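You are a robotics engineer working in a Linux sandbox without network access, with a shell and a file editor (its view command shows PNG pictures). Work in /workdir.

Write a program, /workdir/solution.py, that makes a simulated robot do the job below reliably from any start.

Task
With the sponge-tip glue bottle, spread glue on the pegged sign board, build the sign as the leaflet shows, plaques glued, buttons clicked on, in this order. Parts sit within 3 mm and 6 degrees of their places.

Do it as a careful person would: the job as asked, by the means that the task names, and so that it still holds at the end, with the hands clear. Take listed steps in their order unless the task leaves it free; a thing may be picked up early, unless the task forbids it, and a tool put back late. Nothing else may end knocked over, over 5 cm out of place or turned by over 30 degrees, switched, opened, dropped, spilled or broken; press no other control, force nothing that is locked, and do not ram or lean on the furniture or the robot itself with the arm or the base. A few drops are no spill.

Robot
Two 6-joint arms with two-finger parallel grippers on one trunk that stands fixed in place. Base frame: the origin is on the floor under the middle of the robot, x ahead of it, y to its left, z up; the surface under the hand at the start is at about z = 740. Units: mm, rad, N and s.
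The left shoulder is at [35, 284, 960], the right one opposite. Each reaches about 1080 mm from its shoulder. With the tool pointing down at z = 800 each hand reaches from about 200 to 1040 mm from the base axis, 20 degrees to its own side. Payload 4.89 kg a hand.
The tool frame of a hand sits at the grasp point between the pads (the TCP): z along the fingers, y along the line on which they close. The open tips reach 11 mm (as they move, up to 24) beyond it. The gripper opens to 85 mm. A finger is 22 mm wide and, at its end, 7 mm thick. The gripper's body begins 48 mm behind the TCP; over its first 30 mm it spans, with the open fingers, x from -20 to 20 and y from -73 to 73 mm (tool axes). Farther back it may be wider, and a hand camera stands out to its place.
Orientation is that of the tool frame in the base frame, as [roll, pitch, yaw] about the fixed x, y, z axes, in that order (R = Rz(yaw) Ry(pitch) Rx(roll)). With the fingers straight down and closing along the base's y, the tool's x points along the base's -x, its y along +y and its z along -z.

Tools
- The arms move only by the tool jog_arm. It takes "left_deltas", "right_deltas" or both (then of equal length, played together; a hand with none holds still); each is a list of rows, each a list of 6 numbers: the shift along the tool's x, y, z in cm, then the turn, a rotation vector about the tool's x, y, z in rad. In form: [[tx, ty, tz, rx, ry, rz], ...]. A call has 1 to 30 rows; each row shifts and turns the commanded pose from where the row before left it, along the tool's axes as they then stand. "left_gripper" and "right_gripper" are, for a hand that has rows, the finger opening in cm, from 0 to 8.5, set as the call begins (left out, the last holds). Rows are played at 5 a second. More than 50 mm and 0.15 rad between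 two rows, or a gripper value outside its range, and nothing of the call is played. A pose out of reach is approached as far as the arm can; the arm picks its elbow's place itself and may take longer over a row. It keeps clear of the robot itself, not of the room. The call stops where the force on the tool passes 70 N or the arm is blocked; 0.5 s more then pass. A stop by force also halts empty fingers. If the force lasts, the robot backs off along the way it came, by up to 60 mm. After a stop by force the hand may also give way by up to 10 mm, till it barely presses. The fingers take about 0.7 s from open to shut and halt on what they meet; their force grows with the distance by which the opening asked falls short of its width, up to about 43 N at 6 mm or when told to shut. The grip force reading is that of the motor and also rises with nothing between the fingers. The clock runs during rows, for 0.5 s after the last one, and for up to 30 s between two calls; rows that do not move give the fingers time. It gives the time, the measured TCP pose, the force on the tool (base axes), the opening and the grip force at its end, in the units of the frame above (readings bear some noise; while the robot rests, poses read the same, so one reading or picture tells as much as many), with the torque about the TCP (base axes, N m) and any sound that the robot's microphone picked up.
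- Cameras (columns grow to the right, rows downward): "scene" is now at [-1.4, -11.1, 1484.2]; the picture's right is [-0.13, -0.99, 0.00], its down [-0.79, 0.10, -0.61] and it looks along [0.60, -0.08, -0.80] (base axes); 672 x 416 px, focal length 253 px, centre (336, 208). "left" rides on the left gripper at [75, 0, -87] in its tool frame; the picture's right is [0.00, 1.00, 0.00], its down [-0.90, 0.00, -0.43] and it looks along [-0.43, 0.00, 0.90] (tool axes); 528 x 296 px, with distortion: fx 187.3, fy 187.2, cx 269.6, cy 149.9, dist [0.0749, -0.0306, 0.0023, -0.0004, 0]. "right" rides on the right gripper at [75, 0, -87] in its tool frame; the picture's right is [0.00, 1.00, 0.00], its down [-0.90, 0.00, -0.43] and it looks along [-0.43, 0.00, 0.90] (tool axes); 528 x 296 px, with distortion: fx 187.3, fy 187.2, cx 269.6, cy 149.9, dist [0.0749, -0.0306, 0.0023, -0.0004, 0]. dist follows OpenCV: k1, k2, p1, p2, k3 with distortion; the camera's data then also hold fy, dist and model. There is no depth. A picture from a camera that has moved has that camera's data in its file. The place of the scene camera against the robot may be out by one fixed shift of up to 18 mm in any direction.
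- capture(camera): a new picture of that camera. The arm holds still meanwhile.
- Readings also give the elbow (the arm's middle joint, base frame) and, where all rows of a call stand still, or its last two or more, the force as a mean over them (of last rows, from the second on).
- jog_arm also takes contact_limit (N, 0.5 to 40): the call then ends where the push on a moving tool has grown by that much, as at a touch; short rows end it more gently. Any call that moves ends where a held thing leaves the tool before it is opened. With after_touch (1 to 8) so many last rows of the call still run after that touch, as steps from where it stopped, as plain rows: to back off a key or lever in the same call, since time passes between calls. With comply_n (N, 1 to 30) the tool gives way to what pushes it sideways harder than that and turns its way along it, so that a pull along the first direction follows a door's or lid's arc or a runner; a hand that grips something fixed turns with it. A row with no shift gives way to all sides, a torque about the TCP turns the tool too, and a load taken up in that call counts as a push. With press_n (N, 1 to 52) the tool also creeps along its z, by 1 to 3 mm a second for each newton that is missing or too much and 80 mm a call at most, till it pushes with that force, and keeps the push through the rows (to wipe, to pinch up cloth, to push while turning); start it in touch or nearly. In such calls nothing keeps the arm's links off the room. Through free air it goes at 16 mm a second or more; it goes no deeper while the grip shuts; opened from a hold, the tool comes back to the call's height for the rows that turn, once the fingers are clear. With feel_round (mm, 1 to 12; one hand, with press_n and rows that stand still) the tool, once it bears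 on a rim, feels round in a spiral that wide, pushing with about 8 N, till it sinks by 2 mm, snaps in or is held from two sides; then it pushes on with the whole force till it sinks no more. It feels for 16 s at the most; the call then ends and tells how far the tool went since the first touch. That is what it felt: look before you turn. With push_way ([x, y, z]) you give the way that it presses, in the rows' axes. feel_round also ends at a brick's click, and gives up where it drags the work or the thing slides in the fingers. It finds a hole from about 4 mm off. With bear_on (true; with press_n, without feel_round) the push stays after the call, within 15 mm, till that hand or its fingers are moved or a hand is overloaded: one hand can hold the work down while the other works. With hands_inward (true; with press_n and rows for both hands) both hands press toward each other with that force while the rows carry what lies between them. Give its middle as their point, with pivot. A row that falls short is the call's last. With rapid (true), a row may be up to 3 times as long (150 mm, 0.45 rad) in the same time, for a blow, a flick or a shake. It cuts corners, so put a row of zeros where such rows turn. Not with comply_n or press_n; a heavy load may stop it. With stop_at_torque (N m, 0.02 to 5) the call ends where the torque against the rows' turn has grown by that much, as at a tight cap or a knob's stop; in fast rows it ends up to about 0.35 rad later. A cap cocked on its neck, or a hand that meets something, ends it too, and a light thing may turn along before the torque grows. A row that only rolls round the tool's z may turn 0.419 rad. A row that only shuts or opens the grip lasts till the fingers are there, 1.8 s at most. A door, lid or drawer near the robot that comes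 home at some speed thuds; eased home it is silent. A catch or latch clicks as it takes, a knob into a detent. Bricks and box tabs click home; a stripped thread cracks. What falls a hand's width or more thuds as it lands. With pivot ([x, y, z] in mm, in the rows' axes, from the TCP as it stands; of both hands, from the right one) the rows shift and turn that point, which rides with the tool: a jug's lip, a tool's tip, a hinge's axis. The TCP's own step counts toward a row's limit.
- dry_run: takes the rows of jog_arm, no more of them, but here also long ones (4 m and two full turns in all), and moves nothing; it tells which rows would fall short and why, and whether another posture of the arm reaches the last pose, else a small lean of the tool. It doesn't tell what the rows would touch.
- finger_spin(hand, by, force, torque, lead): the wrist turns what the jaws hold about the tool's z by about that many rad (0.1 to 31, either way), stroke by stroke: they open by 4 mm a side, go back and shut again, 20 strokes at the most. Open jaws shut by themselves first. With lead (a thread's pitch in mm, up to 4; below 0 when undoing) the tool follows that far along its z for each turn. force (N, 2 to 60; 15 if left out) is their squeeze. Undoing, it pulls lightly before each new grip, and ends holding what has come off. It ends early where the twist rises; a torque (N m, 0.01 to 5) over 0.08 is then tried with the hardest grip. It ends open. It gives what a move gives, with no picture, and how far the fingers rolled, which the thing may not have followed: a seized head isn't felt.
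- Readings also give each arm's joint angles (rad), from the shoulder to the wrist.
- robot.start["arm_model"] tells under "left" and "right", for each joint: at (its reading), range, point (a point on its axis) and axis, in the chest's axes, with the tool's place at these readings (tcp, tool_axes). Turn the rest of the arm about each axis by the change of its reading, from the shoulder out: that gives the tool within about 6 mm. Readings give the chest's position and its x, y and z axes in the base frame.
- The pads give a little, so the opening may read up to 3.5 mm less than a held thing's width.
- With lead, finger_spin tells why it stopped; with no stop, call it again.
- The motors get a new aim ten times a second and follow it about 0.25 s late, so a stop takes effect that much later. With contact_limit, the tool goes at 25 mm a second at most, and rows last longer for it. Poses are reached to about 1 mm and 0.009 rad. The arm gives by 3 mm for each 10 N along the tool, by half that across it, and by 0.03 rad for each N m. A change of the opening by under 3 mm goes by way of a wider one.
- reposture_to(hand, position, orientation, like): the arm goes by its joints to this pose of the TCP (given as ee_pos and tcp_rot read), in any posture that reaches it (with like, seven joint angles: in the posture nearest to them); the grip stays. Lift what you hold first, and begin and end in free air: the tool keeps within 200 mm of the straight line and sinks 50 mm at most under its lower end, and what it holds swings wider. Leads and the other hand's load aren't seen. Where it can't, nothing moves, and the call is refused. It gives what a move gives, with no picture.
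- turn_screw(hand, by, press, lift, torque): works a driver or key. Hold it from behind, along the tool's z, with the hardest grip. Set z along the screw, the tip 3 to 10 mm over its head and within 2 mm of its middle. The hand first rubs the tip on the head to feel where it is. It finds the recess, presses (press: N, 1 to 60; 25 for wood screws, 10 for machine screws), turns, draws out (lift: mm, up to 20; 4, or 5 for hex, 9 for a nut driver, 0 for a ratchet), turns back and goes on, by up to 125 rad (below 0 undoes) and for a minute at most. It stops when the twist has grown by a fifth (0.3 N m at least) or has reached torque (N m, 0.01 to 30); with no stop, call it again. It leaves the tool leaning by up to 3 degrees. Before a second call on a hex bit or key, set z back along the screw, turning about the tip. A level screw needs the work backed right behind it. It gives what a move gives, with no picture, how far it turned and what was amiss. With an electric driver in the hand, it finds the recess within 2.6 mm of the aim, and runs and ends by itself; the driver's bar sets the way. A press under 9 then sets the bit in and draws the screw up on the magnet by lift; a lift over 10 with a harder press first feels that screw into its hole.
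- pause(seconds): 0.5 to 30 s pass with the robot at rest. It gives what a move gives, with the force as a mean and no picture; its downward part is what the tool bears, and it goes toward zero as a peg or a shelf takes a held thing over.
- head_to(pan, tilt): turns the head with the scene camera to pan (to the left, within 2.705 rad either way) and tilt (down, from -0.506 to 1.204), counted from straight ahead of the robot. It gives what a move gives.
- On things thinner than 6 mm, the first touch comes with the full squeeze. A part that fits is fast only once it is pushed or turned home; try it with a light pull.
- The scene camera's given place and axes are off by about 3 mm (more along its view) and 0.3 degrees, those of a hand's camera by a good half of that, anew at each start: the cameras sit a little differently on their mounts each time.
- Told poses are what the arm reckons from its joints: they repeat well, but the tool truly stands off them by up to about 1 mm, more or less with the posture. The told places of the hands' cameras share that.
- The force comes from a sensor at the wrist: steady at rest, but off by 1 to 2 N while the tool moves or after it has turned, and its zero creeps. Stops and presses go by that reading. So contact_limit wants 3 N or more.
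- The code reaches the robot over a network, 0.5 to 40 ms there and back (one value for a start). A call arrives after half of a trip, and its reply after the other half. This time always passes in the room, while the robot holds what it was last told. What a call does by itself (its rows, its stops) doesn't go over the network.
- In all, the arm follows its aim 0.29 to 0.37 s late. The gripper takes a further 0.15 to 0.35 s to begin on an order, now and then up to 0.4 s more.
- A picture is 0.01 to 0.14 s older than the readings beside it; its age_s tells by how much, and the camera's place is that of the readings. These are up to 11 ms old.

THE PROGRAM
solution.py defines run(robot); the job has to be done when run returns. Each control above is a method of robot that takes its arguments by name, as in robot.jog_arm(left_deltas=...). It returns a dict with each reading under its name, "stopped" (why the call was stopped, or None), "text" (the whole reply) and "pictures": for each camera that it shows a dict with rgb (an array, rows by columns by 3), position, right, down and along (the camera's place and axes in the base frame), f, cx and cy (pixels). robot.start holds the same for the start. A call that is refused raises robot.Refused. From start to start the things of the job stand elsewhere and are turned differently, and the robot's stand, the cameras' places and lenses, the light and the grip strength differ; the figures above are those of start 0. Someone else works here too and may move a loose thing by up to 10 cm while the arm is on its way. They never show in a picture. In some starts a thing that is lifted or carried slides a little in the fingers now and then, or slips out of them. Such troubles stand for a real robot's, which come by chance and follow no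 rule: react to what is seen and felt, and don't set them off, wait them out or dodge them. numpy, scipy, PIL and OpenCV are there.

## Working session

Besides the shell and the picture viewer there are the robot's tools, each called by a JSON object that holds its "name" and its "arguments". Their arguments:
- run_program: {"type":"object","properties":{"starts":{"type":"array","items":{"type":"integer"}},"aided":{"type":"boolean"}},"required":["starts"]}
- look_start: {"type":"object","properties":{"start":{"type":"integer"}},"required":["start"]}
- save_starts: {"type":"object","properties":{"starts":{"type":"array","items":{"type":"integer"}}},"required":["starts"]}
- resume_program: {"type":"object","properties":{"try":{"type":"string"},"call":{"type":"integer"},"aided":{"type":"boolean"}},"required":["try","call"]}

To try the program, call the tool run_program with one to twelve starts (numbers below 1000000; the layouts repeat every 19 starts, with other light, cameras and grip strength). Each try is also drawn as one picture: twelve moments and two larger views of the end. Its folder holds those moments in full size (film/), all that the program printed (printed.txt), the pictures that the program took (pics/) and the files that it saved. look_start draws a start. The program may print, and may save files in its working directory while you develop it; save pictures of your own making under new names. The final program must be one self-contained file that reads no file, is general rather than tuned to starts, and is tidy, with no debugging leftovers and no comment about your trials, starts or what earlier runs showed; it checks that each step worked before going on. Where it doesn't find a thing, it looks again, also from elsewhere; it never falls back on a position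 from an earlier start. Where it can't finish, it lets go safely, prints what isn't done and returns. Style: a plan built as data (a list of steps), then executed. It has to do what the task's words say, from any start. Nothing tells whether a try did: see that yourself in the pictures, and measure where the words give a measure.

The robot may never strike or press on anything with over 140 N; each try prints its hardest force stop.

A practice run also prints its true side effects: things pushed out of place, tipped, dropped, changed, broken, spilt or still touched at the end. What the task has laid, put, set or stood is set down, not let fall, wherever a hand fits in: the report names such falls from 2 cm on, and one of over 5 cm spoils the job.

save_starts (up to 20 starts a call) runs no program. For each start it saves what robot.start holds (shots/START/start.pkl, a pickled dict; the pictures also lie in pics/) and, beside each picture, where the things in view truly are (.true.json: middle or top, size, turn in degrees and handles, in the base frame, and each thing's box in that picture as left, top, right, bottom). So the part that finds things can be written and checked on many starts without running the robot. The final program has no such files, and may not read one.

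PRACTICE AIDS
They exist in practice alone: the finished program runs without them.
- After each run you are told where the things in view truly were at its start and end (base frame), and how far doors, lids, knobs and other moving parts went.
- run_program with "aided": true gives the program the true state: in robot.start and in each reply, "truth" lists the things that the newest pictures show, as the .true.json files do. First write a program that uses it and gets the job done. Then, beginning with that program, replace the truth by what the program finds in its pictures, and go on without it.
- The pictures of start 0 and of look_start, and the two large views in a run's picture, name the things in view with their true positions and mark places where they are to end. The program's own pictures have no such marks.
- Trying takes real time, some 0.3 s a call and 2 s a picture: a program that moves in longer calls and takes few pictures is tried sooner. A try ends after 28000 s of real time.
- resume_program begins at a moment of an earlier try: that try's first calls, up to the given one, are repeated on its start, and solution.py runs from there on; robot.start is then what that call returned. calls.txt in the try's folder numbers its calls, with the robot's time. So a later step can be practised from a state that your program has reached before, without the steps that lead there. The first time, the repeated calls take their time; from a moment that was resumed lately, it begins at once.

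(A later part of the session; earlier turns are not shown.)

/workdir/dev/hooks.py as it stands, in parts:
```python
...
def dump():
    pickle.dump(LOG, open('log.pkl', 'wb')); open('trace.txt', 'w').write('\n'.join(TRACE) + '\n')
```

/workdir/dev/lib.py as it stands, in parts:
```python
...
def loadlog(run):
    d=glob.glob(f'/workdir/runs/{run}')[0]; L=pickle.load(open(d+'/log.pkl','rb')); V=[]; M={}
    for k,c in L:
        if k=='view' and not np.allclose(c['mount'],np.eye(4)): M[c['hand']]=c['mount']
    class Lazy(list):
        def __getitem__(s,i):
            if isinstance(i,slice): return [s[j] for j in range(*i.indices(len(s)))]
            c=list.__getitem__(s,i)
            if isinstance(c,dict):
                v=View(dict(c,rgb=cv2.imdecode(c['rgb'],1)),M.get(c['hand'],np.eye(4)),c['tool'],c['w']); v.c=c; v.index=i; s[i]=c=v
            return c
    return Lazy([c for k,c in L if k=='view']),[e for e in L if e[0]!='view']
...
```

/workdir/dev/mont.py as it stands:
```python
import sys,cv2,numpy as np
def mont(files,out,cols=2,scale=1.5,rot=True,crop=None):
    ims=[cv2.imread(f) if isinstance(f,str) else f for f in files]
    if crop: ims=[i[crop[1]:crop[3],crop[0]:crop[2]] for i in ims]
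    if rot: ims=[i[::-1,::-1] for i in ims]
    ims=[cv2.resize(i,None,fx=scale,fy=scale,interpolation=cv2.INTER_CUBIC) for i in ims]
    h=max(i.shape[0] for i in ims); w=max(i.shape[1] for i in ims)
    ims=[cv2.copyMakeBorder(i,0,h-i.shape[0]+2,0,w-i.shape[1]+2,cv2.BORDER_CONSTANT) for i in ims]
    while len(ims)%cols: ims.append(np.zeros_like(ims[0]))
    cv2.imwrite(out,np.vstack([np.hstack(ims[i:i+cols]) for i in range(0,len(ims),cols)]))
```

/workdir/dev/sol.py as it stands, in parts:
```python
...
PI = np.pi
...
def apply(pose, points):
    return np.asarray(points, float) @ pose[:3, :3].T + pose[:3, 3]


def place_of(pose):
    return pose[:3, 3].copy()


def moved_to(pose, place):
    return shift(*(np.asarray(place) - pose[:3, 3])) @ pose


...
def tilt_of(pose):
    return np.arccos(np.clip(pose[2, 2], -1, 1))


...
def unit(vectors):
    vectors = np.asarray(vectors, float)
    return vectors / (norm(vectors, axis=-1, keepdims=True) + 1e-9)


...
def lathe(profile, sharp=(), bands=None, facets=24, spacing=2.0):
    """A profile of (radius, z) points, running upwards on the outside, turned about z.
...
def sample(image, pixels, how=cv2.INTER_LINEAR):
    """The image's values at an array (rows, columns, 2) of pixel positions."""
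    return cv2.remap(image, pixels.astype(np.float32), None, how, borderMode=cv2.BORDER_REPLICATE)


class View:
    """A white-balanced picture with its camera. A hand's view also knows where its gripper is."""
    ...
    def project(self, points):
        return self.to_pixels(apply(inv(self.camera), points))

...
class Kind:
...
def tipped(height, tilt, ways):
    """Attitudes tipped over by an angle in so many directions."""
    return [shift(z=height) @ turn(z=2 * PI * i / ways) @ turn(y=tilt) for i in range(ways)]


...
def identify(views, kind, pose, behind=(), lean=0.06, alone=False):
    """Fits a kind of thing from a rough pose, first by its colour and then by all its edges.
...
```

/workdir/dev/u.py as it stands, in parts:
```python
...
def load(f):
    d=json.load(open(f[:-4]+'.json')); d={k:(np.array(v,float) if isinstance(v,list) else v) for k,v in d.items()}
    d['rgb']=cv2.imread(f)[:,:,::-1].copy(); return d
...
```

View /workdir/v/a.png

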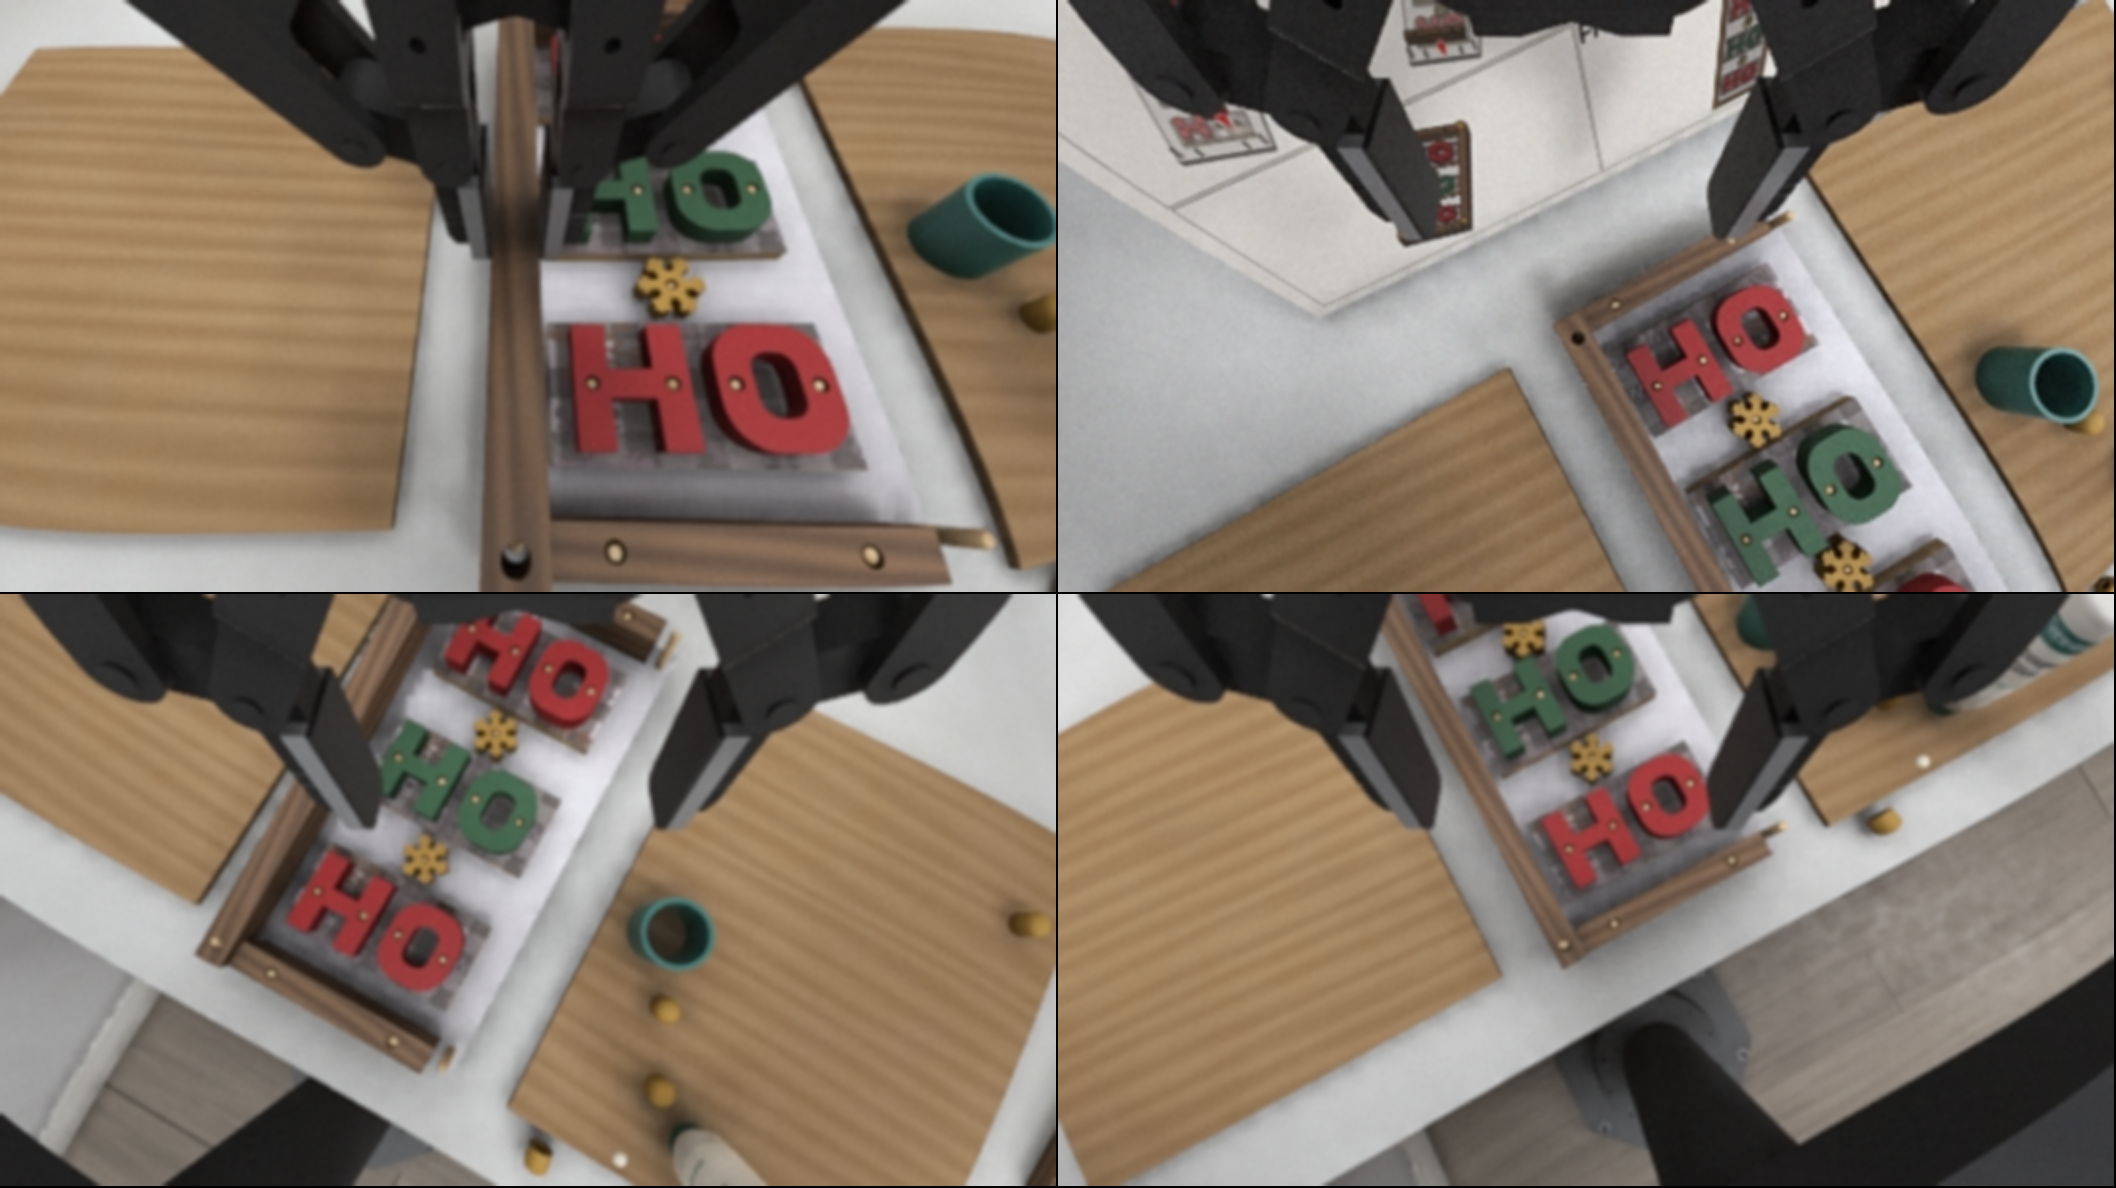

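```bash
cd /workdir; for s in 8; do echo == $s; awk '/^STEP put on button 3/{p=1} p' runs/019_start$s/trace.txt | grep -v "rapid.*85.00" | sed -e 's/err \[[^]]*\]//' | cut -c1-260 | head -75; done
```

```text
== 8
STEP put on button 3 of 4
 choose right [ 304.75 -160.46  747.11] merit 1.83 hold [-18.42  -0.     5.55] w 16.00 tilt 0.00 room 9.27
 refit button [127, 128] True [0.93 0.98 1.   1.   0.52] col 0.70 moved [   -0.88    -1.31     0.32  -439.24 -1495.55   452.21] z 747.43 tilt 3.21 0.00
 choose right [ 303.87 -161.77  747.43] merit 8.31 hold [ 0.    0.   19.75] w 16 tilt 0.00 room 11.63
   . 839.60 r 13 {'rapid': True} 27.63 at [ 303.9 -160.9  792.4]  F [0.6, 1.1, 0.4] w 27.90  
 refit button [127, 128, 129] True [0.97 0.94 1.   0.98 0.5 ] col 0.71 moved [-0.15  0.02 -0.02  0.   -0.01  0.36] z 747.41 tilt 1.21 0.00
   . 842.80 r 2 {} None at [ 303.9 -162.2  788.4]  F [0.6, 0.3, 0.4] w 27.90   settle x2
   . 844.70 r 6 {'contact_limit': 6} None at [ 303.2 -161.7  767.2]  F [-0.9, 0.6, 1.1] w 27.90  
   . 845.90 r 1 {} 0 at [ 303.2 -161.6  767.1]  F [-0.8, 0.8, 1.0] w 16.10  
   . 847.00 r 2 {} None at [ 303.1 -161.7  776.6]  F [-0.7, -0.1, 0.2] w 16.10  
   . 849.90 r 11 {'rapid': True} None at [614.7 -97.5 824.1]  F [-1.0, 0.5, 0.4] w 16.10  
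 load button 130 [0.68 0.73] change [ 0.83 -0.08  0.01  0.01  0.   -0.  ] loose [ -1.09   0.04   2.24 -33.4  -34.23   0.18]
 board 130 0.71 0.44 [-0.37  0.33  0.07]
   . 861.50 r 2 {} None at [614.2 -97.8 810.5]  F [-0.2, -0.2, 0.1] w 16.10   settle x9
   . 863.60 r 6 {'contact_limit': 8} None at [613.9 -98.  800.9]  F [-0.1, 1.1, 1.1] w 16.10 stopped in row 6 (right hand): TOUCH {'heard': 'snap'}
   . 865.50 r 6 {'press_n': 20} None at [614.5 -97.9 800.3]  F [-4.4, -2.0, 18.1] w 15.60  
   . 867.20 r 1 {} 21.60 at [614.4 -98.  800.3]  F [-0.3, 0.6, 0.6] w 21.10  
   . 868.40 r 3 {} None at [614.3 -97.8 827.4]  F [-0.6, 0.2, -0.1] w 21.10  
   . 869.50 r 2 {} None at [614.3 -97.7 835.7]  F [-0.3, 0.3, -0.3] w 21.10  
 board 131 0.70 0.47 [ 0.01 -0.19 -0.24]
 seat button [0.71 0.92] by touch [-0.48 -0.11 -0.54]
STEP put on button 4 of 4
 choose right [ 683.14 -318.01  747.32] merit -2.54 hold [-18.63  -5.     0.48] w 13.74 tilt 0.00 room 3.38
 refit button [132, 133] True [0.73 0.73 0.73 0.58] col 0.76 moved [   -0.91    -0.3      2.55   123.3  -1526.93  -123.25] z 749.87 tilt 5.61 5.61
 choose right [ 682.23 -318.31  749.87] merit 8.10 hold [ 0.    0.   19.75] w 16 tilt 5.61 room 13.38
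   . 877.60 r 12 {'rapid': True} 29.38 at [ 683.  -320.7  794.2]  F [1.4, 1.1, -0.4] w 29.30  
 refit button [132, 133, 134] True [0.73 0.79 0.76 0.41] col 0.75 moved [ -0.38   0.28  -0.58  -6.18 -25.26  -1.18] z 749.29 tilt 5.24 5.24
   . 879.80 r 6 {} None at [ 681.9 -319.9  790.1]  F [1.8, 0.7, -0.2] w 29.30   settle x1
   . 881.60 r 6 {'contact_limit': 6} None at [ 681.8 -319.8  769.3]  F [-0.6, 0.6, 0.4] w 29.30  
   . 883.10 r 1 {} 0 at [ 681.8 -319.8  769.3]  F [0.1, 0.8, -0.1] w 15.60  
   . 884.10 r 2 {} None at [ 681.8 -319.7  778.9]  F [0.7, 0.0, -1.2] w 15.60  
   . 888.10 r 16 {'rapid': True} None at [ 327.9 -113.9  822.2]  F [-2.3, -0.9, 1.0] w 15.60  
 load button 135 [0.35 0.42] change [-0.62  0.45 -0.01  0.    0.    0.  ] loose [ 0.45  0.84 -1.68 -5.73 16.19  0.02]
 board 135 0.52 0.19 [-0.16  0.63  3.98]
   . 891.20 r 2 {} None at [ 328.8 -112.7  812. ]  F [-2.4, -0.6, 0.6] w 15.60   settle x2
   . 892.60 r 6 {'contact_limit': 8} None at [ 329.1 -112.3  809.2]  F [0.0, 0.3, 1.5] w 15.60 stopped in row 4 (right hand): TOUCH 
   . 894.00 r 4 {'rapid': True} None at [ 329.  -112.6  822.8]  F [0.1, 0.6, -0.1] w 15.60  
 load button 136 [0.36 0.38] change [-0.02 -0.2  -0.    0.01  0.01  0.  ] loose [ 0.85 -0.08 -1.14  0.87 19.28 -0.06]
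 board 136 0.54 0.19 [-0.06 -0.6  -4.31]
   . 898.20 r 2 {} None at [ 328.4 -112.4  811.9]  F [0.7, -0.2, 0.9] w 15.60   settle x3
   . 899.60 r 6 {'contact_limit': 8} None at [ 328.8 -112.2  809.3]  F [0.2, 0.9, 1.4] w 15.60 stopped in row 4 (right hand): TOUCH 
   . 916.90 r 3 {'press_n': 10, 'feel_round': 3} None at [ 331.7 -113.4  808.8]  F [0.1, 2.1, 4.9] w 15.60  {'the right tool went since the first touch': [2.9, -1.3, -0.1]}
   . 918.30 r 4 {'rapid': True} None at [ 328.1 -113.7  820.6]  F [-0.1, -0.1, -0.9] w 15.60  
 load button 137 [0.46 0.63] change [ -2.38  -0.38   2.9   19.69 -46.86   0.13] loose [ -2.38  -0.38   2.9   19.69 -46.86   0.13]
 board 137 0.48 0.18 [-0.39  0.43  3.51]
   . 929.60 r 2 {} None at [ 327.1 -113.3  815.2]  F [-0.4, 0.2, -1.1] w 15.60   settle x9
   . 931.30 r 6 {'contact_limit': 8} None at [ 327.2 -113.3  809.4]  F [-0.2, 0.1, 2.1] w 15.60 stopped in row 6 (right hand): TOUCH 
   . 939.40 r 3 {'press_n': 10, 'feel_round': 3} None at [ 323.1 -119.6  802. ]  F [0.3, 0.3, 2.1] w 15.60 stopped in row 3 (right hand): it sank and bears again, or is held from two sides {'the right tool went since the first touch': [-4.0, -6.5, -7.3]}
   . 941.20 r 6 {'press_n': 20} None at [ 323.6 -119.6  801.3]  F [-3.2, -1.5, 18.4] w 15.60  
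   . 943.30 r 1 {} 21.60 at [ 323.4 -119.7  801.8]  F [1.0, 0.6, 0.5] w 22.00  
   . 944.60 r 3 {} None at [ 323.3 -119.9  830.1]  F [0.0, 0.4, -0.1] w 22.00  
   . 945.60 r 2 {} None at [ 324.  -119.9  836.5]  F [0.6, 0.9, -0.4] w 22.00  
 DO tamp
 choose right [ 328.81 -111.94  781.15] merit 4.56 hold [ 0.    0.   31.02] w 0 tilt 0.00 room 60.00
   . 947.40 r 2 {'rapid': True} 0 at [ 328.8 -111.6  850.6]  F [0.1, 0.3, -0.1] w 0.00  
   . 949.20 r 6 {} None at [ 329.1 -111.7  842.3]  F [0.2, 0.8, 0.1] w 0.00   settle x1
   . 952.30 r 12 {'contact_limit': 6} None at [ 328.4 -111.9  809.8]  F [-0.1, -0.1, -0.1] w 0.00  
SETBACK stopped in row 3 (right hand): the force on the tool passed its limit at 70 N (the readings are from after the stop); the commanded pose is now the measured one view 137 [0.63 0.45 0.48] ['press_home', 'press', 'follow', '_play2', 'play']
   . 953.30 r 6 {'press_n': 30.0} None at [ 328.3 -111.9  806.2]  F [0.7, 0.2, -0.4] w 2.40 stopped in row 3 (right hand): the force on the tool passed its limit at 70 N (the readings are from after the stop) 
   . 955.00 r 5 {} None at [ 328.3 -112.1  879.5]  F [0.4, -0.1, -1.0] w 0.00  
   . 965.90 r 9 {'rapid': True} None at [ 480.1 -363.8 1289.7]  F [2.0, 0.0, -1.7] w 85.10  
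SURVEY 138 148 board [469.2  -32.49 754.15] leaf [713.97  -4.84 735.94] 0.78 bottle stand 0.69; glue bottle 0.50 [ 632. -254.  795.] t0; button 0.69 [ 370. -151.  746.] t89 N 21
 choose right [ 369.98 -150.6   745.72] merit -5.01 hold [-21.22   5.     0.24] w 13.63 tilt 0.00 room 1.80
   . 1000.30 l 9 {'rapid': True} None at [ 480.8  364.  1290.5]  F [-0.6, 0.5, 0.9] w 84.70  
 refit button [148, 149] True [0.78 0.87 0.88 0.77] col 0.71 moved [   -0.28     0.27     3.17  -572.78 -1462.06   588.25] z 748.89 tilt 4.06 4.06
 choose right [ 369.7  -150.33  748.89] merit 7.67 hold [ 0.    0.   19.75] w 16 tilt 4.06 room 4.43
   . 1009.30 r 19 {'rapid': True} 21.00 at [ 369.8 -149.2  798.2]  F [-2.9, -0.7, 1.2] w 21.10  
 refit button [148, 149, 150] True [0.78 0.7  0.66 0.57] col 0.69 moved [   -0.77     0.4     -1.33 -1695.78   756.82  1747.57] z 747.56 tilt 89.41 89.41
 choose right [ 368.94 -149.93  747.56] merit -1.46 hold [-18.64  -0.     5.19] w 16.00 tilt 0.00 room 1.01
 refit button [151, 152] True [0.74 0.74 0.73 0.72] col 0.81 moved [   0.62   -0.3    -0.4  -101.04 -111.46   67.01] z 747.16 tilt 98.02 98.02
 choose right [ 369.56 -150.24  747.16] merit -3.21 hold [-19.34  -0.     2.32] w 16.00 tilt 0.00 room 1.32
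   . 1017.30 r 8 {'rapid': True} 21.00 at [ 365.3 -147.2  810.2]  F [5.2, 0.8, -2.2] w 20.90  
 refit button [151, 152, 153] True [0.78 0.87 0.86 0.82] col 0.78 moved [-0.03 -0.01 -0.6  -6.93 -8.22  5.31] z 746.56 tilt 98.64 98.64
   . 1021.50 r 2 {} None at [ 365.8 -147.3  806.2]  F [5.7, 1.4, -2.3] w 20.90   settle x3
   . 1024.50 r 11 {'contact_limit': 6} None at [ 365.2 -146.7  769.8]  F [-0.1, -0.9, 0.9] w 20.90 stopped in row 11 (right hand): TOUCH 
```

```bash
cd /workdir; cat > /tmp/a.py <<'E'
import sys; sys.path.insert(0,'/workdir/dev')
from lib import *
V,L=loadlog('019_start8')
R=[e for k,e in L if k=='refit' and e['kind']=='button']
ims=[]
for vs in ([127,128,129],[132,133,134],[148,149,150],[151,152,153]):
    e=[e for e in R if e['views']==vs][0]
    for i in vs:
        v=V[i]; c=v.project(place_of(e['after'])[None])[0]
        im=np.clip(v.image[:,:,::-1]*200,0,255).astype(np.uint8)
        ims.append(cv2.resize(cv2.getRectSubPix(im,(64,64),tuple(map(float,c))),(320,320),interpolation=cv2.INTER_CUBIC))
for i in (130,135,136,137):
    v=V[i]; c=v.project(apply(v.tool,[[0,0,20]]))[0]
    im=np.clip(v.image[:,:,::-1]*200,0,255).astype(np.uint8)
    ims.append(cv2.resize(cv2.getRectSubPix(im,(64,64),tuple(map(float,c))),(320,320),interpolation=cv2.INTER_CUBIC))
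mont(ims,'v/a.png',6,1)
E
rm -f v/a.png; python3 /tmp/a.py
```

```text
(no output)
```

View /workdir/v/a.png

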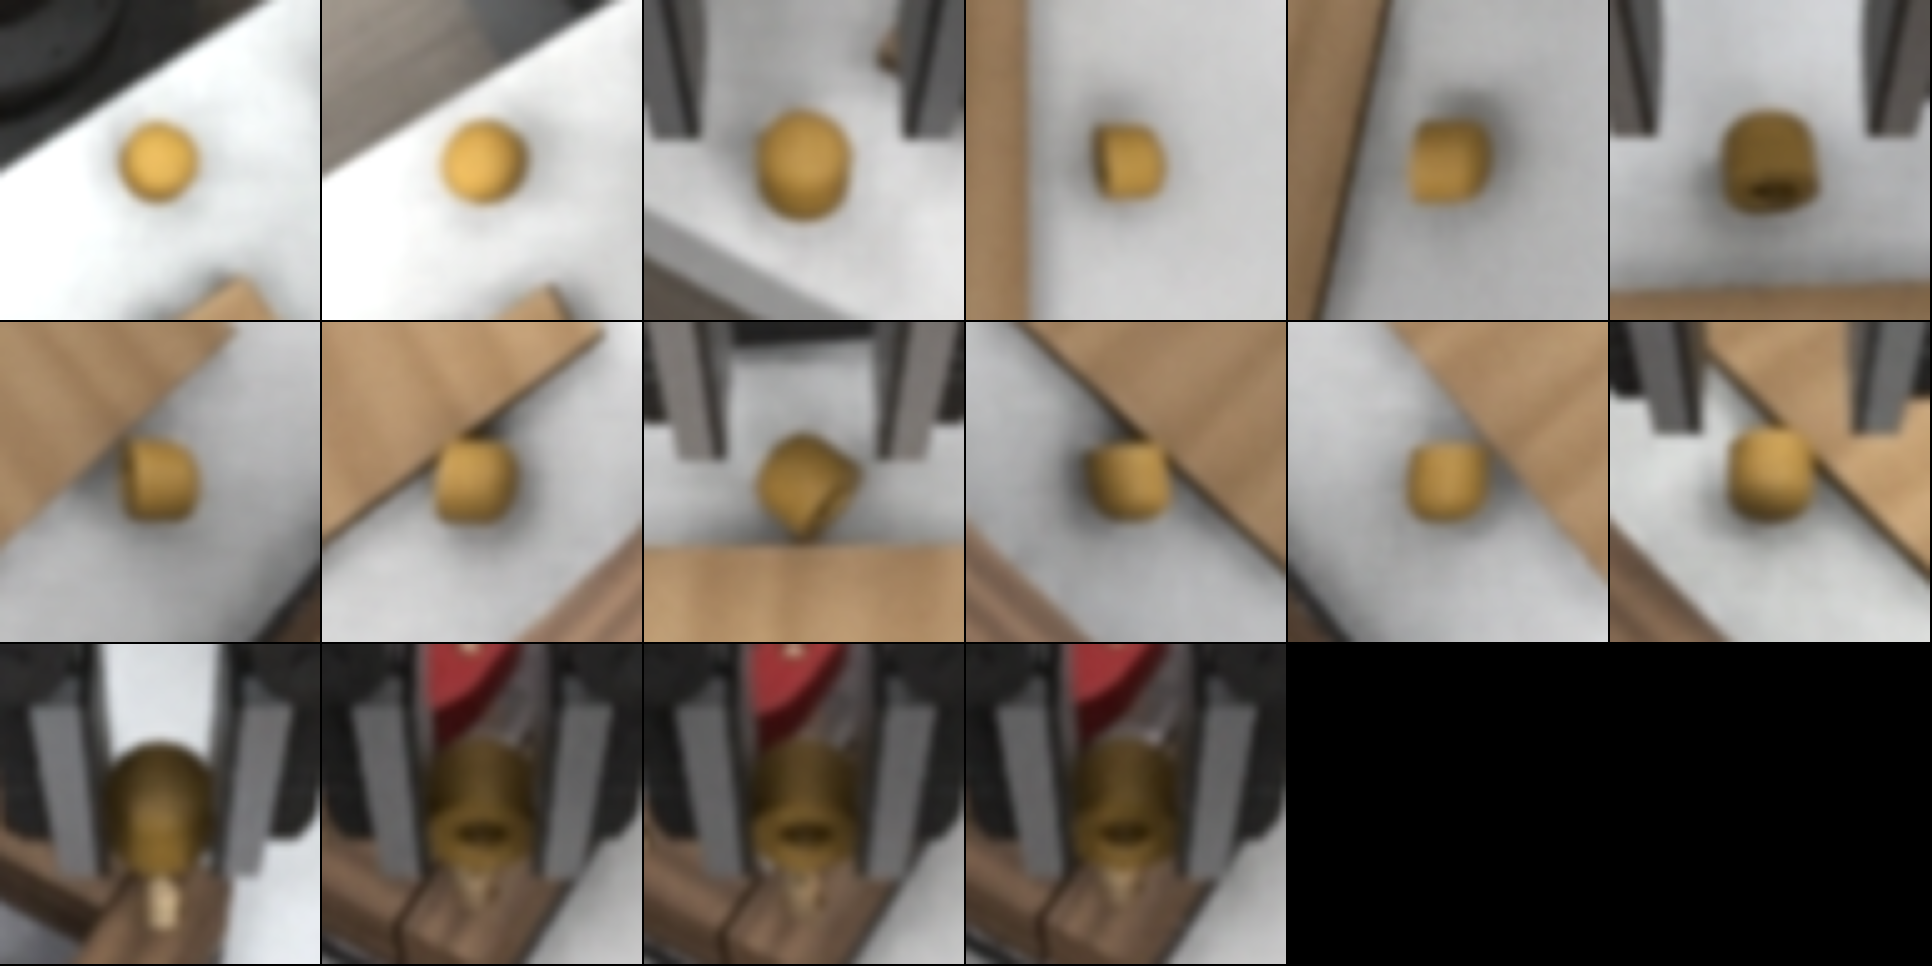

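```bash
cd /workdir; ls runs | tr '\n' ' '; cat > dev/bdata.py <<'E'
import sys; sys.path.insert(0,'/workdir/dev')
from lib import *
out=[]
for d in sorted(glob.glob('/workdir/runs/*')):
    if not os.path.exists(d+'/log.pkl'): continue
    try: V,L=loadlog(d.split('/')[-1])
    except Exception as e: continue
    for k,e in L:
        if k=='refit' and e['kind']=='button' and len(e['views'])==3 and e['ok']:
            out.append((d.split('/')[-1],e['views'],e['after'],[(V[i].c,V[i].mount) for i in e['views']]))
pickle.dump(out,open('/tmp/bdata.pkl','wb')); print(len(out))
ims=[]
for n,(r,idx,p,cs) in enumerate(out):
    row=[]
    for c,m in cs:
        v=View(dict(c,rgb=cv2.imdecode(c['rgb'],1)),m,c['tool'],c['w']); cc=v.project(place_of(p)[None])[0]
        im=np.clip(v.image[:,:,::-1]*200,0,255).astype(np.uint8)
        row.append(cv2.resize(cv2.getRectSubPix(im,(36,36),tuple(map(float,cc))),(90,90),interpolation=cv2.INTER_CUBIC))
    im=np.hstack(row); cv2.putText(im,f'{n} t{np.degrees(tilt_of(p)):.0f}',(2,12),0,.45,(255,0,0),1); ims.append(im)
mont(ims,'v/a.png',6,1)
E
rm -f v/a.png; python3 dev/bdata.py
```

```text
002_start14 003_start14 004_start14 005_start0 005_start13 005_start17 005_start5 005_start6 005_start8 006_start13 007_start0 007_start2 007_start3 007_start4 007_start7 008_start0 009_start7 010_start7 011_start7 012_start7 013_start7 014_start7 015_start0 015_start1 015_start10 015_start13 015_start17 015_start2 015_start3 015_start4 015_start5 015_start6 015_start8 015_start9 016_start17 017_start1 017_start15 017_start17 017_start2 017_start5 017_start6 017_start9 018_start1 018_start2 018_start3 018_start5 018_start9 019_start11 019_start13 019_start16 019_start17 019_start18 019_start4 019_start5 019_start8 40
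```

View /workdir/v/a.png

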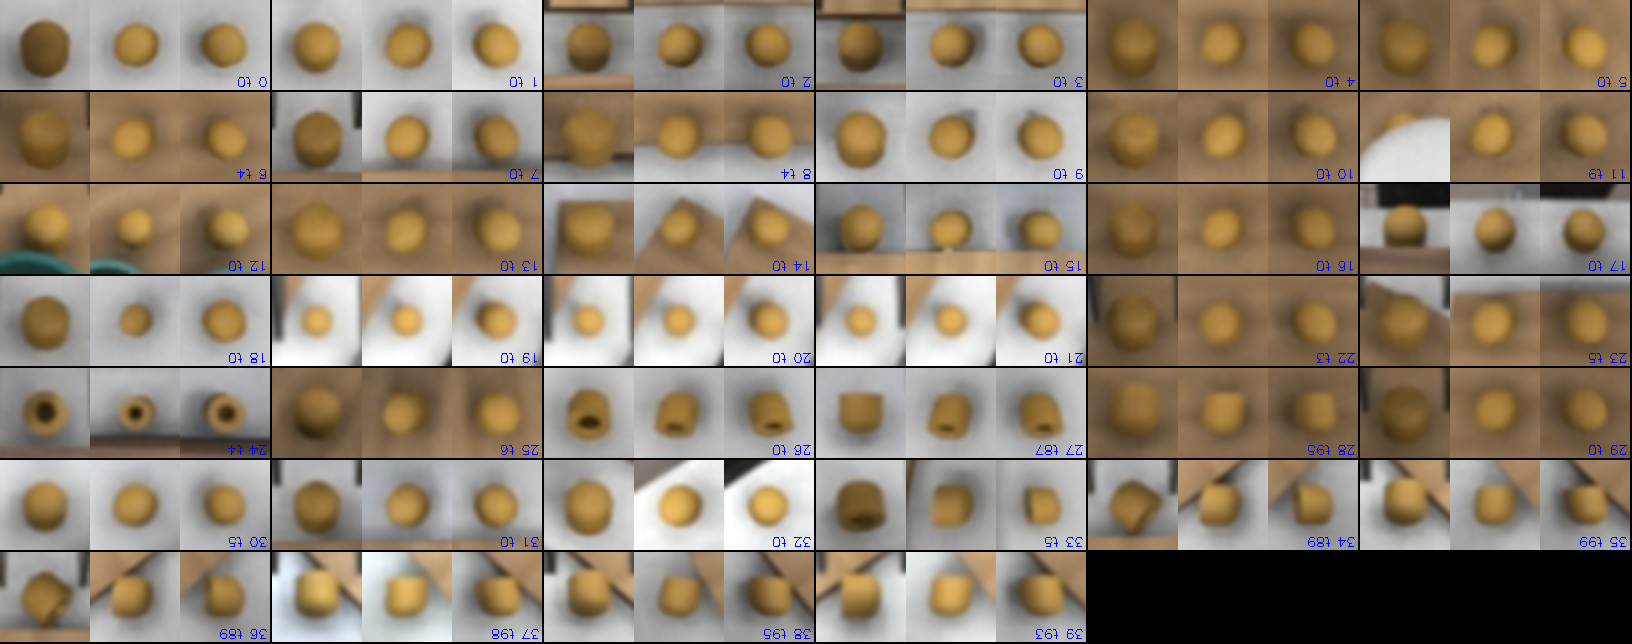

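```bash
cd /workdir; cat dev/mont.py; cat > /tmp/b.py <<'E'
import sys; sys.path.insert(0,'/workdir/dev')
from lib import *
D=pickle.load(open('/tmp/bdata.pkl','rb'))
K=Kind("button","gold",lathe([(0,-7),(8, -7), (8, 2.7), (6.9, 5.2), (3.8, 7), (0, 7)],facets=32,spacing=1.6),4,folds=0)
def hole(v,p):
    eye=unit(apply(inv(p),place_of(v.camera)))
    b=v.image.mean(2); dark=np.log(cv2.morphologyEx(b,cv2.MORPH_CLOSE,np.ones((11,11)))/b)
    return eye[2], sample(dark,v.project(apply(p,[[0,0,-7]]))[None])[0,0]
for n,(r,idx,p,cs) in enumerate(D):
    vs=[View(dict(c,rgb=cv2.imdecode(c['rgb'],1)),m,c['tool'],c['w']) for c,m in cs]
    s=f'{n} '
    for views in (vs[:2],vs):
        for name,atts in (('up',tipped(0,0,1)),('dn',tipped(0,PI,1)),('ly',tipped(0,PI/2,12))):
            f=max((identify(views,K,moved_to(a,place_of(p)),lean=.03) for a in atts),key=lambda f:f.score)
            s+=f' {name} {f.score:.2f} {f.colour:.2f} z{f.pose[2,3]-740:.1f}'
        s+=' |'
    print(s)
E
time python3 /tmp/b.py
```

```text
import sys,cv2,numpy as np
def mont(files,out,cols=2,scale=1.5,rot=True,crop=None):
    ims=[cv2.imread(f) if isinstance(f,str) else f for f in files]
    if crop: ims=[i[crop[1]:crop[3],crop[0]:crop[2]] for i in ims]
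    if rot: ims=[i[::-1,::-1] for i in ims]
    ims=[cv2.resize(i,None,fx=scale,fy=scale,interpolation=cv2.INTER_CUBIC) for i in ims]
    h=max(i.shape[0] for i in ims); w=max(i.shape[1] for i in ims)
    ims=[cv2.copyMakeBorder(i,0,h-i.shape[0]+2,0,w-i.shape[1]+2,cv2.BORDER_CONSTANT) for i in ims]
    while len(ims)%cols: ims.append(np.zeros_like(ims[0]))
    cv2.imwrite(out,np.vstack([np.hstack(ims[i:i+cols]) for i in range(0,len(ims),cols)]))
0  up 1.00 0.68 z6.0 dn 1.00 0.69 z1.7 ly 0.74 0.68 z4.8 | up 1.00 0.67 z5.6 dn 1.00 0.70 z1.5 ly 0.74 0.69 z2.5 |
1  up 1.00 0.60 z6.4 dn 1.00 0.61 z2.2 ly 0.75 0.59 z4.7 | up 1.00 0.62 z6.3 dn 1.00 0.62 z2.1 ly 0.71 0.65 z3.9 |
2  up 1.00 0.68 z6.4 dn 1.00 0.69 z2.1 ly 0.73 0.68 z5.0 | up 1.00 0.67 z6.2 dn 1.00 0.68 z2.0 ly 0.75 0.70 z3.0 |
3  up 1.00 0.67 z6.6 dn 1.00 0.68 z2.3 ly 0.75 0.61 z4.9 | up 0.96 0.63 z6.9 dn 0.94 0.64 z2.7 ly 0.66 0.69 z4.6 |
4  up 0.42 0.99 z10.9 dn 0.43 0.99 z6.8 ly 0.38 0.81 z10.5 | up 0.34 0.98 z11.8 dn 0.34 0.99 z7.6 ly 0.34 0.84 z9.7 |
5  up 0.46 1.00 z12.1 dn 0.45 1.00 z8.2 ly 0.47 0.84 z9.9 | up 0.39 1.00 z12.5 dn 0.40 1.00 z8.2 ly 0.39 0.86 z9.5 |
6  up 0.38 1.00 z10.0 dn 0.37 1.00 z6.0 ly 0.39 0.93 z7.9 | up 0.41 1.00 z11.7 dn 0.40 1.00 z8.0 ly 0.41 0.87 z10.5 |
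7  up 0.91 0.71 z6.9 dn 0.91 0.72 z2.7 ly 0.74 0.76 z6.2 | up 0.94 0.70 z6.5 dn 0.94 0.73 z2.5 ly 0.77 0.71 z5.7 |
8  up 0.62 1.00 z11.1 dn 0.63 1.00 z6.9 ly 0.62 0.84 z9.7 | up 0.52 1.00 z12.4 dn 0.51 1.00 z8.2 ly 0.54 0.87 z9.4 |
9  up 1.00 0.60 z6.9 dn 1.00 0.60 z2.7 ly 0.80 0.61 z5.2 | up 0.99 0.62 z6.5 dn 1.00 0.63 z2.4 ly 0.73 0.68 z3.6 |
10  up 0.42 1.00 z9.9 dn 0.42 1.00 z5.7 ly 0.42 0.82 z10.1 | up 0.42 1.00 z11.3 dn 0.41 1.00 z7.3 ly 0.41 0.81 z8.2 |
11  up 0.53 1.00 z9.9 dn 0.54 1.00 z5.8 ly 0.51 0.84 z9.3 | up 0.42 0.77 z10.1 dn 0.41 0.77 z6.2 ly 0.37 0.66 z9.7 |
12  up 0.47 1.00 z9.9 dn 0.42 1.00 z9.7 ly 0.43 0.90 z8.2 | up 0.41 0.95 z13.7 dn 0.41 0.95 z10.0 ly 0.38 0.89 z13.8 |
13  up 0.35 1.00 z10.5 dn 0.35 1.00 z6.1 ly 0.34 0.79 z10.3 | up 0.33 1.00 z12.0 dn 0.33 1.00 z8.0 ly 0.32 0.87 z8.8 |
14  up 0.39 0.99 z11.8 dn 0.39 0.99 z7.9 ly 0.40 0.87 z10.1 | up 0.35 0.99 z13.6 dn 0.34 1.00 z9.5 ly 0.33 0.93 z8.5 |
15  up 0.79 0.66 z7.5 dn 0.79 0.67 z3.3 ly 0.72 0.70 z5.5 | up 0.82 0.65 z7.6 dn 0.82 0.66 z3.4 ly 0.67 0.68 z6.2 |
16  up 0.45 1.00 z10.6 dn 0.46 1.00 z6.6 ly 0.39 0.80 z10.7 | up 0.36 1.00 z13.2 dn 0.35 1.00 z9.3 ly 0.34 0.85 z10.2 |
17  up 1.00 0.51 z6.8 dn 1.00 0.51 z2.7 ly 0.77 0.63 z4.2 | up 0.87 0.37 z6.9 dn 0.84 0.38 z3.0 ly 0.69 0.42 z6.8 |
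18  up 1.00 0.59 z6.4 dn 0.99 0.59 z2.3 ly 0.76 0.56 z4.5 | up 0.96 0.57 z6.8 dn 0.97 0.57 z2.9 ly 0.77 0.59 z4.2 |
19  up 0.97 0.45 z7.1 dn 0.98 0.44 z3.0 ly 0.79 0.43 z7.4 | up 0.97 0.45 z6.6 dn 0.97 0.45 z2.4 ly 0.79 0.45 z7.2 |
20  up 1.00 0.47 z6.5 dn 1.00 0.46 z2.6 ly 0.83 0.44 z3.4 | up 0.98 0.47 z6.5 dn 0.99 0.47 z2.4 ly 0.81 0.42 z2.9 |
21  up 0.96 0.45 z6.1 dn 0.96 0.44 z2.1 ly 0.79 0.52 z7.0 | up 0.97 0.45 z6.0 dn 0.97 0.44 z1.9 ly 0.79 0.38 z2.4 |
22  up 0.28 1.00 z8.9 dn 0.29 1.00 z4.9 ly 0.24 0.88 z8.5 | up 0.30 1.00 z10.0 dn 0.30 1.00 z6.2 ly 0.24 0.83 z7.9 |
23  up 0.46 0.99 z9.7 dn 0.46 0.99 z5.6 ly 0.39 0.76 z10.4 | up 0.33 0.96 z11.0 dn 0.29 0.98 z7.4 ly 0.33 0.77 z8.9 |
24  up 0.85 0.38 z10.0 dn 0.85 0.38 z5.8 ly 0.79 0.40 z7.5 | up 0.86 0.45 z10.3 dn 0.85 0.45 z6.2 ly 0.70 0.43 z7.6 |
25  up 0.35 1.00 z11.1 dn 0.35 1.00 z6.9 ly 0.31 0.81 z9.7 | up 0.36 1.00 z11.5 dn 0.37 1.00 z7.5 ly 0.32 0.86 z10.3 |
26  up 0.65 0.69 z9.6 dn 0.64 0.69 z5.5 ly 0.78 0.72 z8.2 | up 0.77 0.72 z8.8 dn 0.76 0.74 z4.9 ly 0.81 0.70 z7.8 |
27  up 0.64 0.69 z9.5 dn 0.65 0.70 z5.6 ly 0.83 0.72 z7.8 | up 0.61 0.62 z9.2 dn 0.64 0.63 z5.4 ly 0.74 0.58 z8.5 |
28  up 0.26 0.99 z10.8 dn 0.20 0.98 z8.7 ly 0.39 0.97 z13.3 | up 0.22 0.98 z15.1 dn 0.22 0.97 z11.2 ly 0.31 0.99 z12.9 |
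29  up 0.29 1.00 z9.7 dn 0.29 1.00 z5.5 ly 0.28 0.82 z10.2 | up 0.31 1.00 z10.7 dn 0.30 1.00 z7.2 ly 0.30 0.82 z10.1 |
30  up 1.00 0.49 z6.4 dn 1.00 0.49 z2.1 ly 0.78 0.45 z5.1 | up 1.00 0.48 z6.3 dn 1.00 0.48 z2.1 ly 0.74 0.51 z3.4 |
31  up 0.99 0.59 z6.7 dn 0.99 0.59 z2.4 ly 0.73 0.64 z5.1 | up 0.99 0.59 z6.7 dn 0.99 0.59 z2.6 ly 0.74 0.63 z3.9 |
32  up 1.00 0.58 z6.3 dn 1.00 0.59 z2.1 ly 0.77 0.64 z4.5 | up 1.00 0.59 z6.5 dn 1.00 0.59 z2.6 ly 0.78 0.61 z5.3 |
33  up 0.74 0.61 z10.1 dn 0.74 0.60 z6.1 ly 0.97 0.59 z7.7 | up 0.72 0.58 z8.9 dn 0.73 0.58 z4.8 ly 0.94 0.56 z7.3 |
34  up 0.75 0.69 z9.2 dn 0.75 0.69 z5.1 ly 0.83 0.59 z8.0 | up 0.62 0.61 z8.2 dn 0.61 0.61 z4.1 ly 0.84 0.64 z7.7 |
35  up 0.67 0.63 z8.2 dn 0.67 0.64 z4.2 ly 0.84 0.65 z6.9 | up 0.67 0.67 z9.1 dn 0.67 0.68 z5.3 ly 0.85 0.68 z7.2 |
36  up 0.75 0.69 z9.0 dn 0.75 0.69 z4.9 ly 0.87 0.64 z7.5 | up 0.62 0.61 z8.1 dn 0.62 0.61 z4.1 ly 0.87 0.59 z7.5 |
37  up 0.67 0.55 z9.3 dn 0.66 0.55 z5.0 ly 0.90 0.56 z7.6 | up 0.69 0.57 z9.2 dn 0.70 0.56 z5.1 ly 0.88 0.57 z7.3 |
38  up 0.62 0.64 z8.3 dn 0.62 0.65 z4.1 ly 0.84 0.65 z7.3 | up 0.64 0.68 z9.6 dn 0.65 0.69 z5.9 ly 0.84 0.66 z7.4 |
39  up 0.63 0.58 z8.4 dn 0.64 0.58 z4.3 ly 0.86 0.60 z7.5 | up 0.56 0.57 z9.7 dn 0.59 0.57 z4.9 ly 0.87 0.61 z7.6 |
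real	0m20.093s
user	0m20.021s
sys	0m0.077s
```

```bash
cd /workdir; for d in runs/009* runs/01[5-9]*; do [ -f $d/trace.txt ] && echo ${d#runs/} steps=$(grep -c ^STEP $d/trace.txt) $(awk '/^STEP/{s=substr($0,6)} /^   \./&&/held/{print "[" s " t=" $2 "]"}' $d/trace.txt); done; awk '/^STEP put on short rail/{p=1} p' runs/019_start4/trace.txt | grep -v "rapid.*85.00" | sed -e 's/err \[[^]]*\]//' | cut -c1-230 | head -32
```

```text
009_start7 steps=16
015_start0 steps=23 [put on red H 3 of 3 t=427.90]
015_start1 steps=1
015_start10 steps=1
015_start13 steps=4 [put on plaque 1 of 3 t=264.30] [put on plaque 1 of 3 t=309.60] [put on plaque 1 of 3 t=358.90] [put on plaque 1 of 3 t=407.60] [put on plaque 1 of 3 t=451.80]
015_start17 steps=6
015_start2 steps=1
015_start3 steps=2
015_start4 steps=14
015_start5 steps=6
015_start6 steps=6
015_start8 steps=2
015_start9 steps=6
017_start1 steps=8
017_start15 steps=8
017_start17 steps=8
017_start2 steps=2
017_start5 steps=8
017_start6 steps=8
017_start9 steps=8
018_start1 steps=8
018_start2 steps=8
018_start3 steps=8
018_start5 steps=8
018_start9 steps=8 [put on plaque 1 of 3 t=192.90]
019_start11 steps=23
019_start13 steps=18 [put on long rail 2 of 2 t=971.40]
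019_start16 steps=23
019_start17 steps=22
019_start18 steps=17
019_start4 steps=16 [put on short rail 2 of 2 t=670.10]
019_start5 steps=23
019_start8 steps=22 [put on button 4 of 4 t=939.40]
STEP put on short rail 1 of 2
 choose right [ 416.45 -226.36  754.76] merit 8.09 hold [ 0.    0.   22.25] w 16 tilt 0.95 room 29.42
   . 627.70 l 14 {'rapid': True} None at [ 479.4  366.4 1289.4]  F [0.3, 8.5, -2.1] w 54.00  
 refit short rail [97, 98] True [0.72 0.71 0.71 0.72 0.67] col 0.68 moved [ -0.17  -0.08   1.39 -16.32   2.74   0.87] z 756.15 tilt 0.16 0.00
 choose right [ 416.28 -226.45  756.15] merit 8.12 hold [ 0.    0.   22.25] w 16 tilt 0.00 room 29.57
   . 634.50 r 8 {'rapid': True} 30.00 at [ 416.5 -226.2  802.6]  F [0.9, 0.1, -0.8] w 29.50  
 refit short rail [97, 98, 99] True [0.63 0.65 0.58 0.58 0.89] col 0.78 moved [-0.12  0.09 -0.02 -0.04  0.16  0.38] z 756.13 tilt 0.02 0.01
   . 636.40 r 6 {} None at [ 416.4 -226.2  798.7]  F [0.4, 0.3, -0.6] w 29.50   settle x1
   . 638.20 r 6 {'contact_limit': 6} None at [ 416.3 -226.   778.2]  F [-0.2, -0.5, 0.4] w 29.50  
   . 639.70 r 1 {} 0 at [ 416.3 -226.   778.2]  F [-0.1, -0.1, 0.4] w 16.00  
   . 640.70 r 2 {} None at [ 416.2 -226.2  787.8]  F [0.1, -0.2, -0.9] w 16.00  
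   . 644.00 r 13 {'rapid': True} None at [565.4   8.5 821. ]  F [-0.8, -1.1, 0.0] w 16.00  
 load short rail 100 [0.89 0.97] change [ 0.8   0.24  0.08 -0.01  1.   -1.74] loose [ 0.92 -0.15  0.36 40.78 13.49 -1.83]
 board 100 0.74 0.65 [-1.18 -0.2   2.48]
   . 646.00 r 6 {} None at [563.8  10.3 808.6]  F [-0.4, -0.1, 0.3] w 16.00   settle x1
   . 648.80 r 11 {'contact_limit': 8} None at [564.    9.9 786. ]  F [-0.2, 0.0, 4.1] w 16.00  
   . 650.70 r 6 {'press_n': 12} None at [564.1  10.  786. ]  F [-2.4, -2.0, 11.3] w 16.00  
   . 652.80 r 1 {} 22.00 at [564.    9.9 786. ]  F [0.0, 0.1, -0.6] w 22.00  
   . 654.00 r 3 {} None at [563.9  10.  815.4]  F [-0.1, -0.4, -0.8] w 22.00  
 board 101 0.70 0.68 [0.04 0.16 0.69]
 seat short rail [0.81 0.87] by touch [ 0.13 -0.31 -0.08]
STEP put on short rail 2 of 2
 choose right [ 675.61 -258.61  749.76] merit 7.54 hold [ 0.    0.   22.25] w 16 tilt 0.76 room 60.00
 refit short rail [102, 103] True [0.96 0.9  0.96 0.97 0.69] col 0.71 moved [ 0.49  0.55  0.34 -1.95 13.11  9.96] z 750.10 tilt 0.47 0.00
 choose right [ 676.11 -258.06  750.1 ] merit 7.56 hold [ 0.    0.   22.25] w 16 tilt 0.00 room 60.00
   . 661.50 r 8 {'rapid': True} 30.00 at [ 676.5 -257.5  796.5]  F [0.3, -0.4, -0.2] w 29.50  
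 refit short rail [102, 103, 104] True [0.94 0.87 0.9  0.91 0.89] col 0.77 moved [-0.22  0.23 -0.04 -0.08  0.21  0.8 ] z 750.06 tilt 0.28 0.01
   . 663.40 r 6 {} None at [ 676.4 -257.6  792.3]  F [0.4, -0.3, -0.7] w 29.50   settle x1
   . 665.00 r 5 {'contact_limit': 6} None at [ 676.1 -258.   772.6]  F [0.3, 0.3, 0.7] w 29.50  
   . 666.50 r 1 {} 0 at [ 676.1 -258.   772.6]  F [0.1, 0.2, 0.4] w 16.00  
   . 667.50 r 2 {} None at [ 676.1 -258.1  782.2]  F [-0.4, 0.1, -0.5] w 16.00  
SETBACK stopped in row 10 (right hand): the held thing left the tool; the commanded pose is now the measured one view 104 [0.9  0.91 0.89] ['thread', 'travel', 'follow', '_play2', 'play']
```

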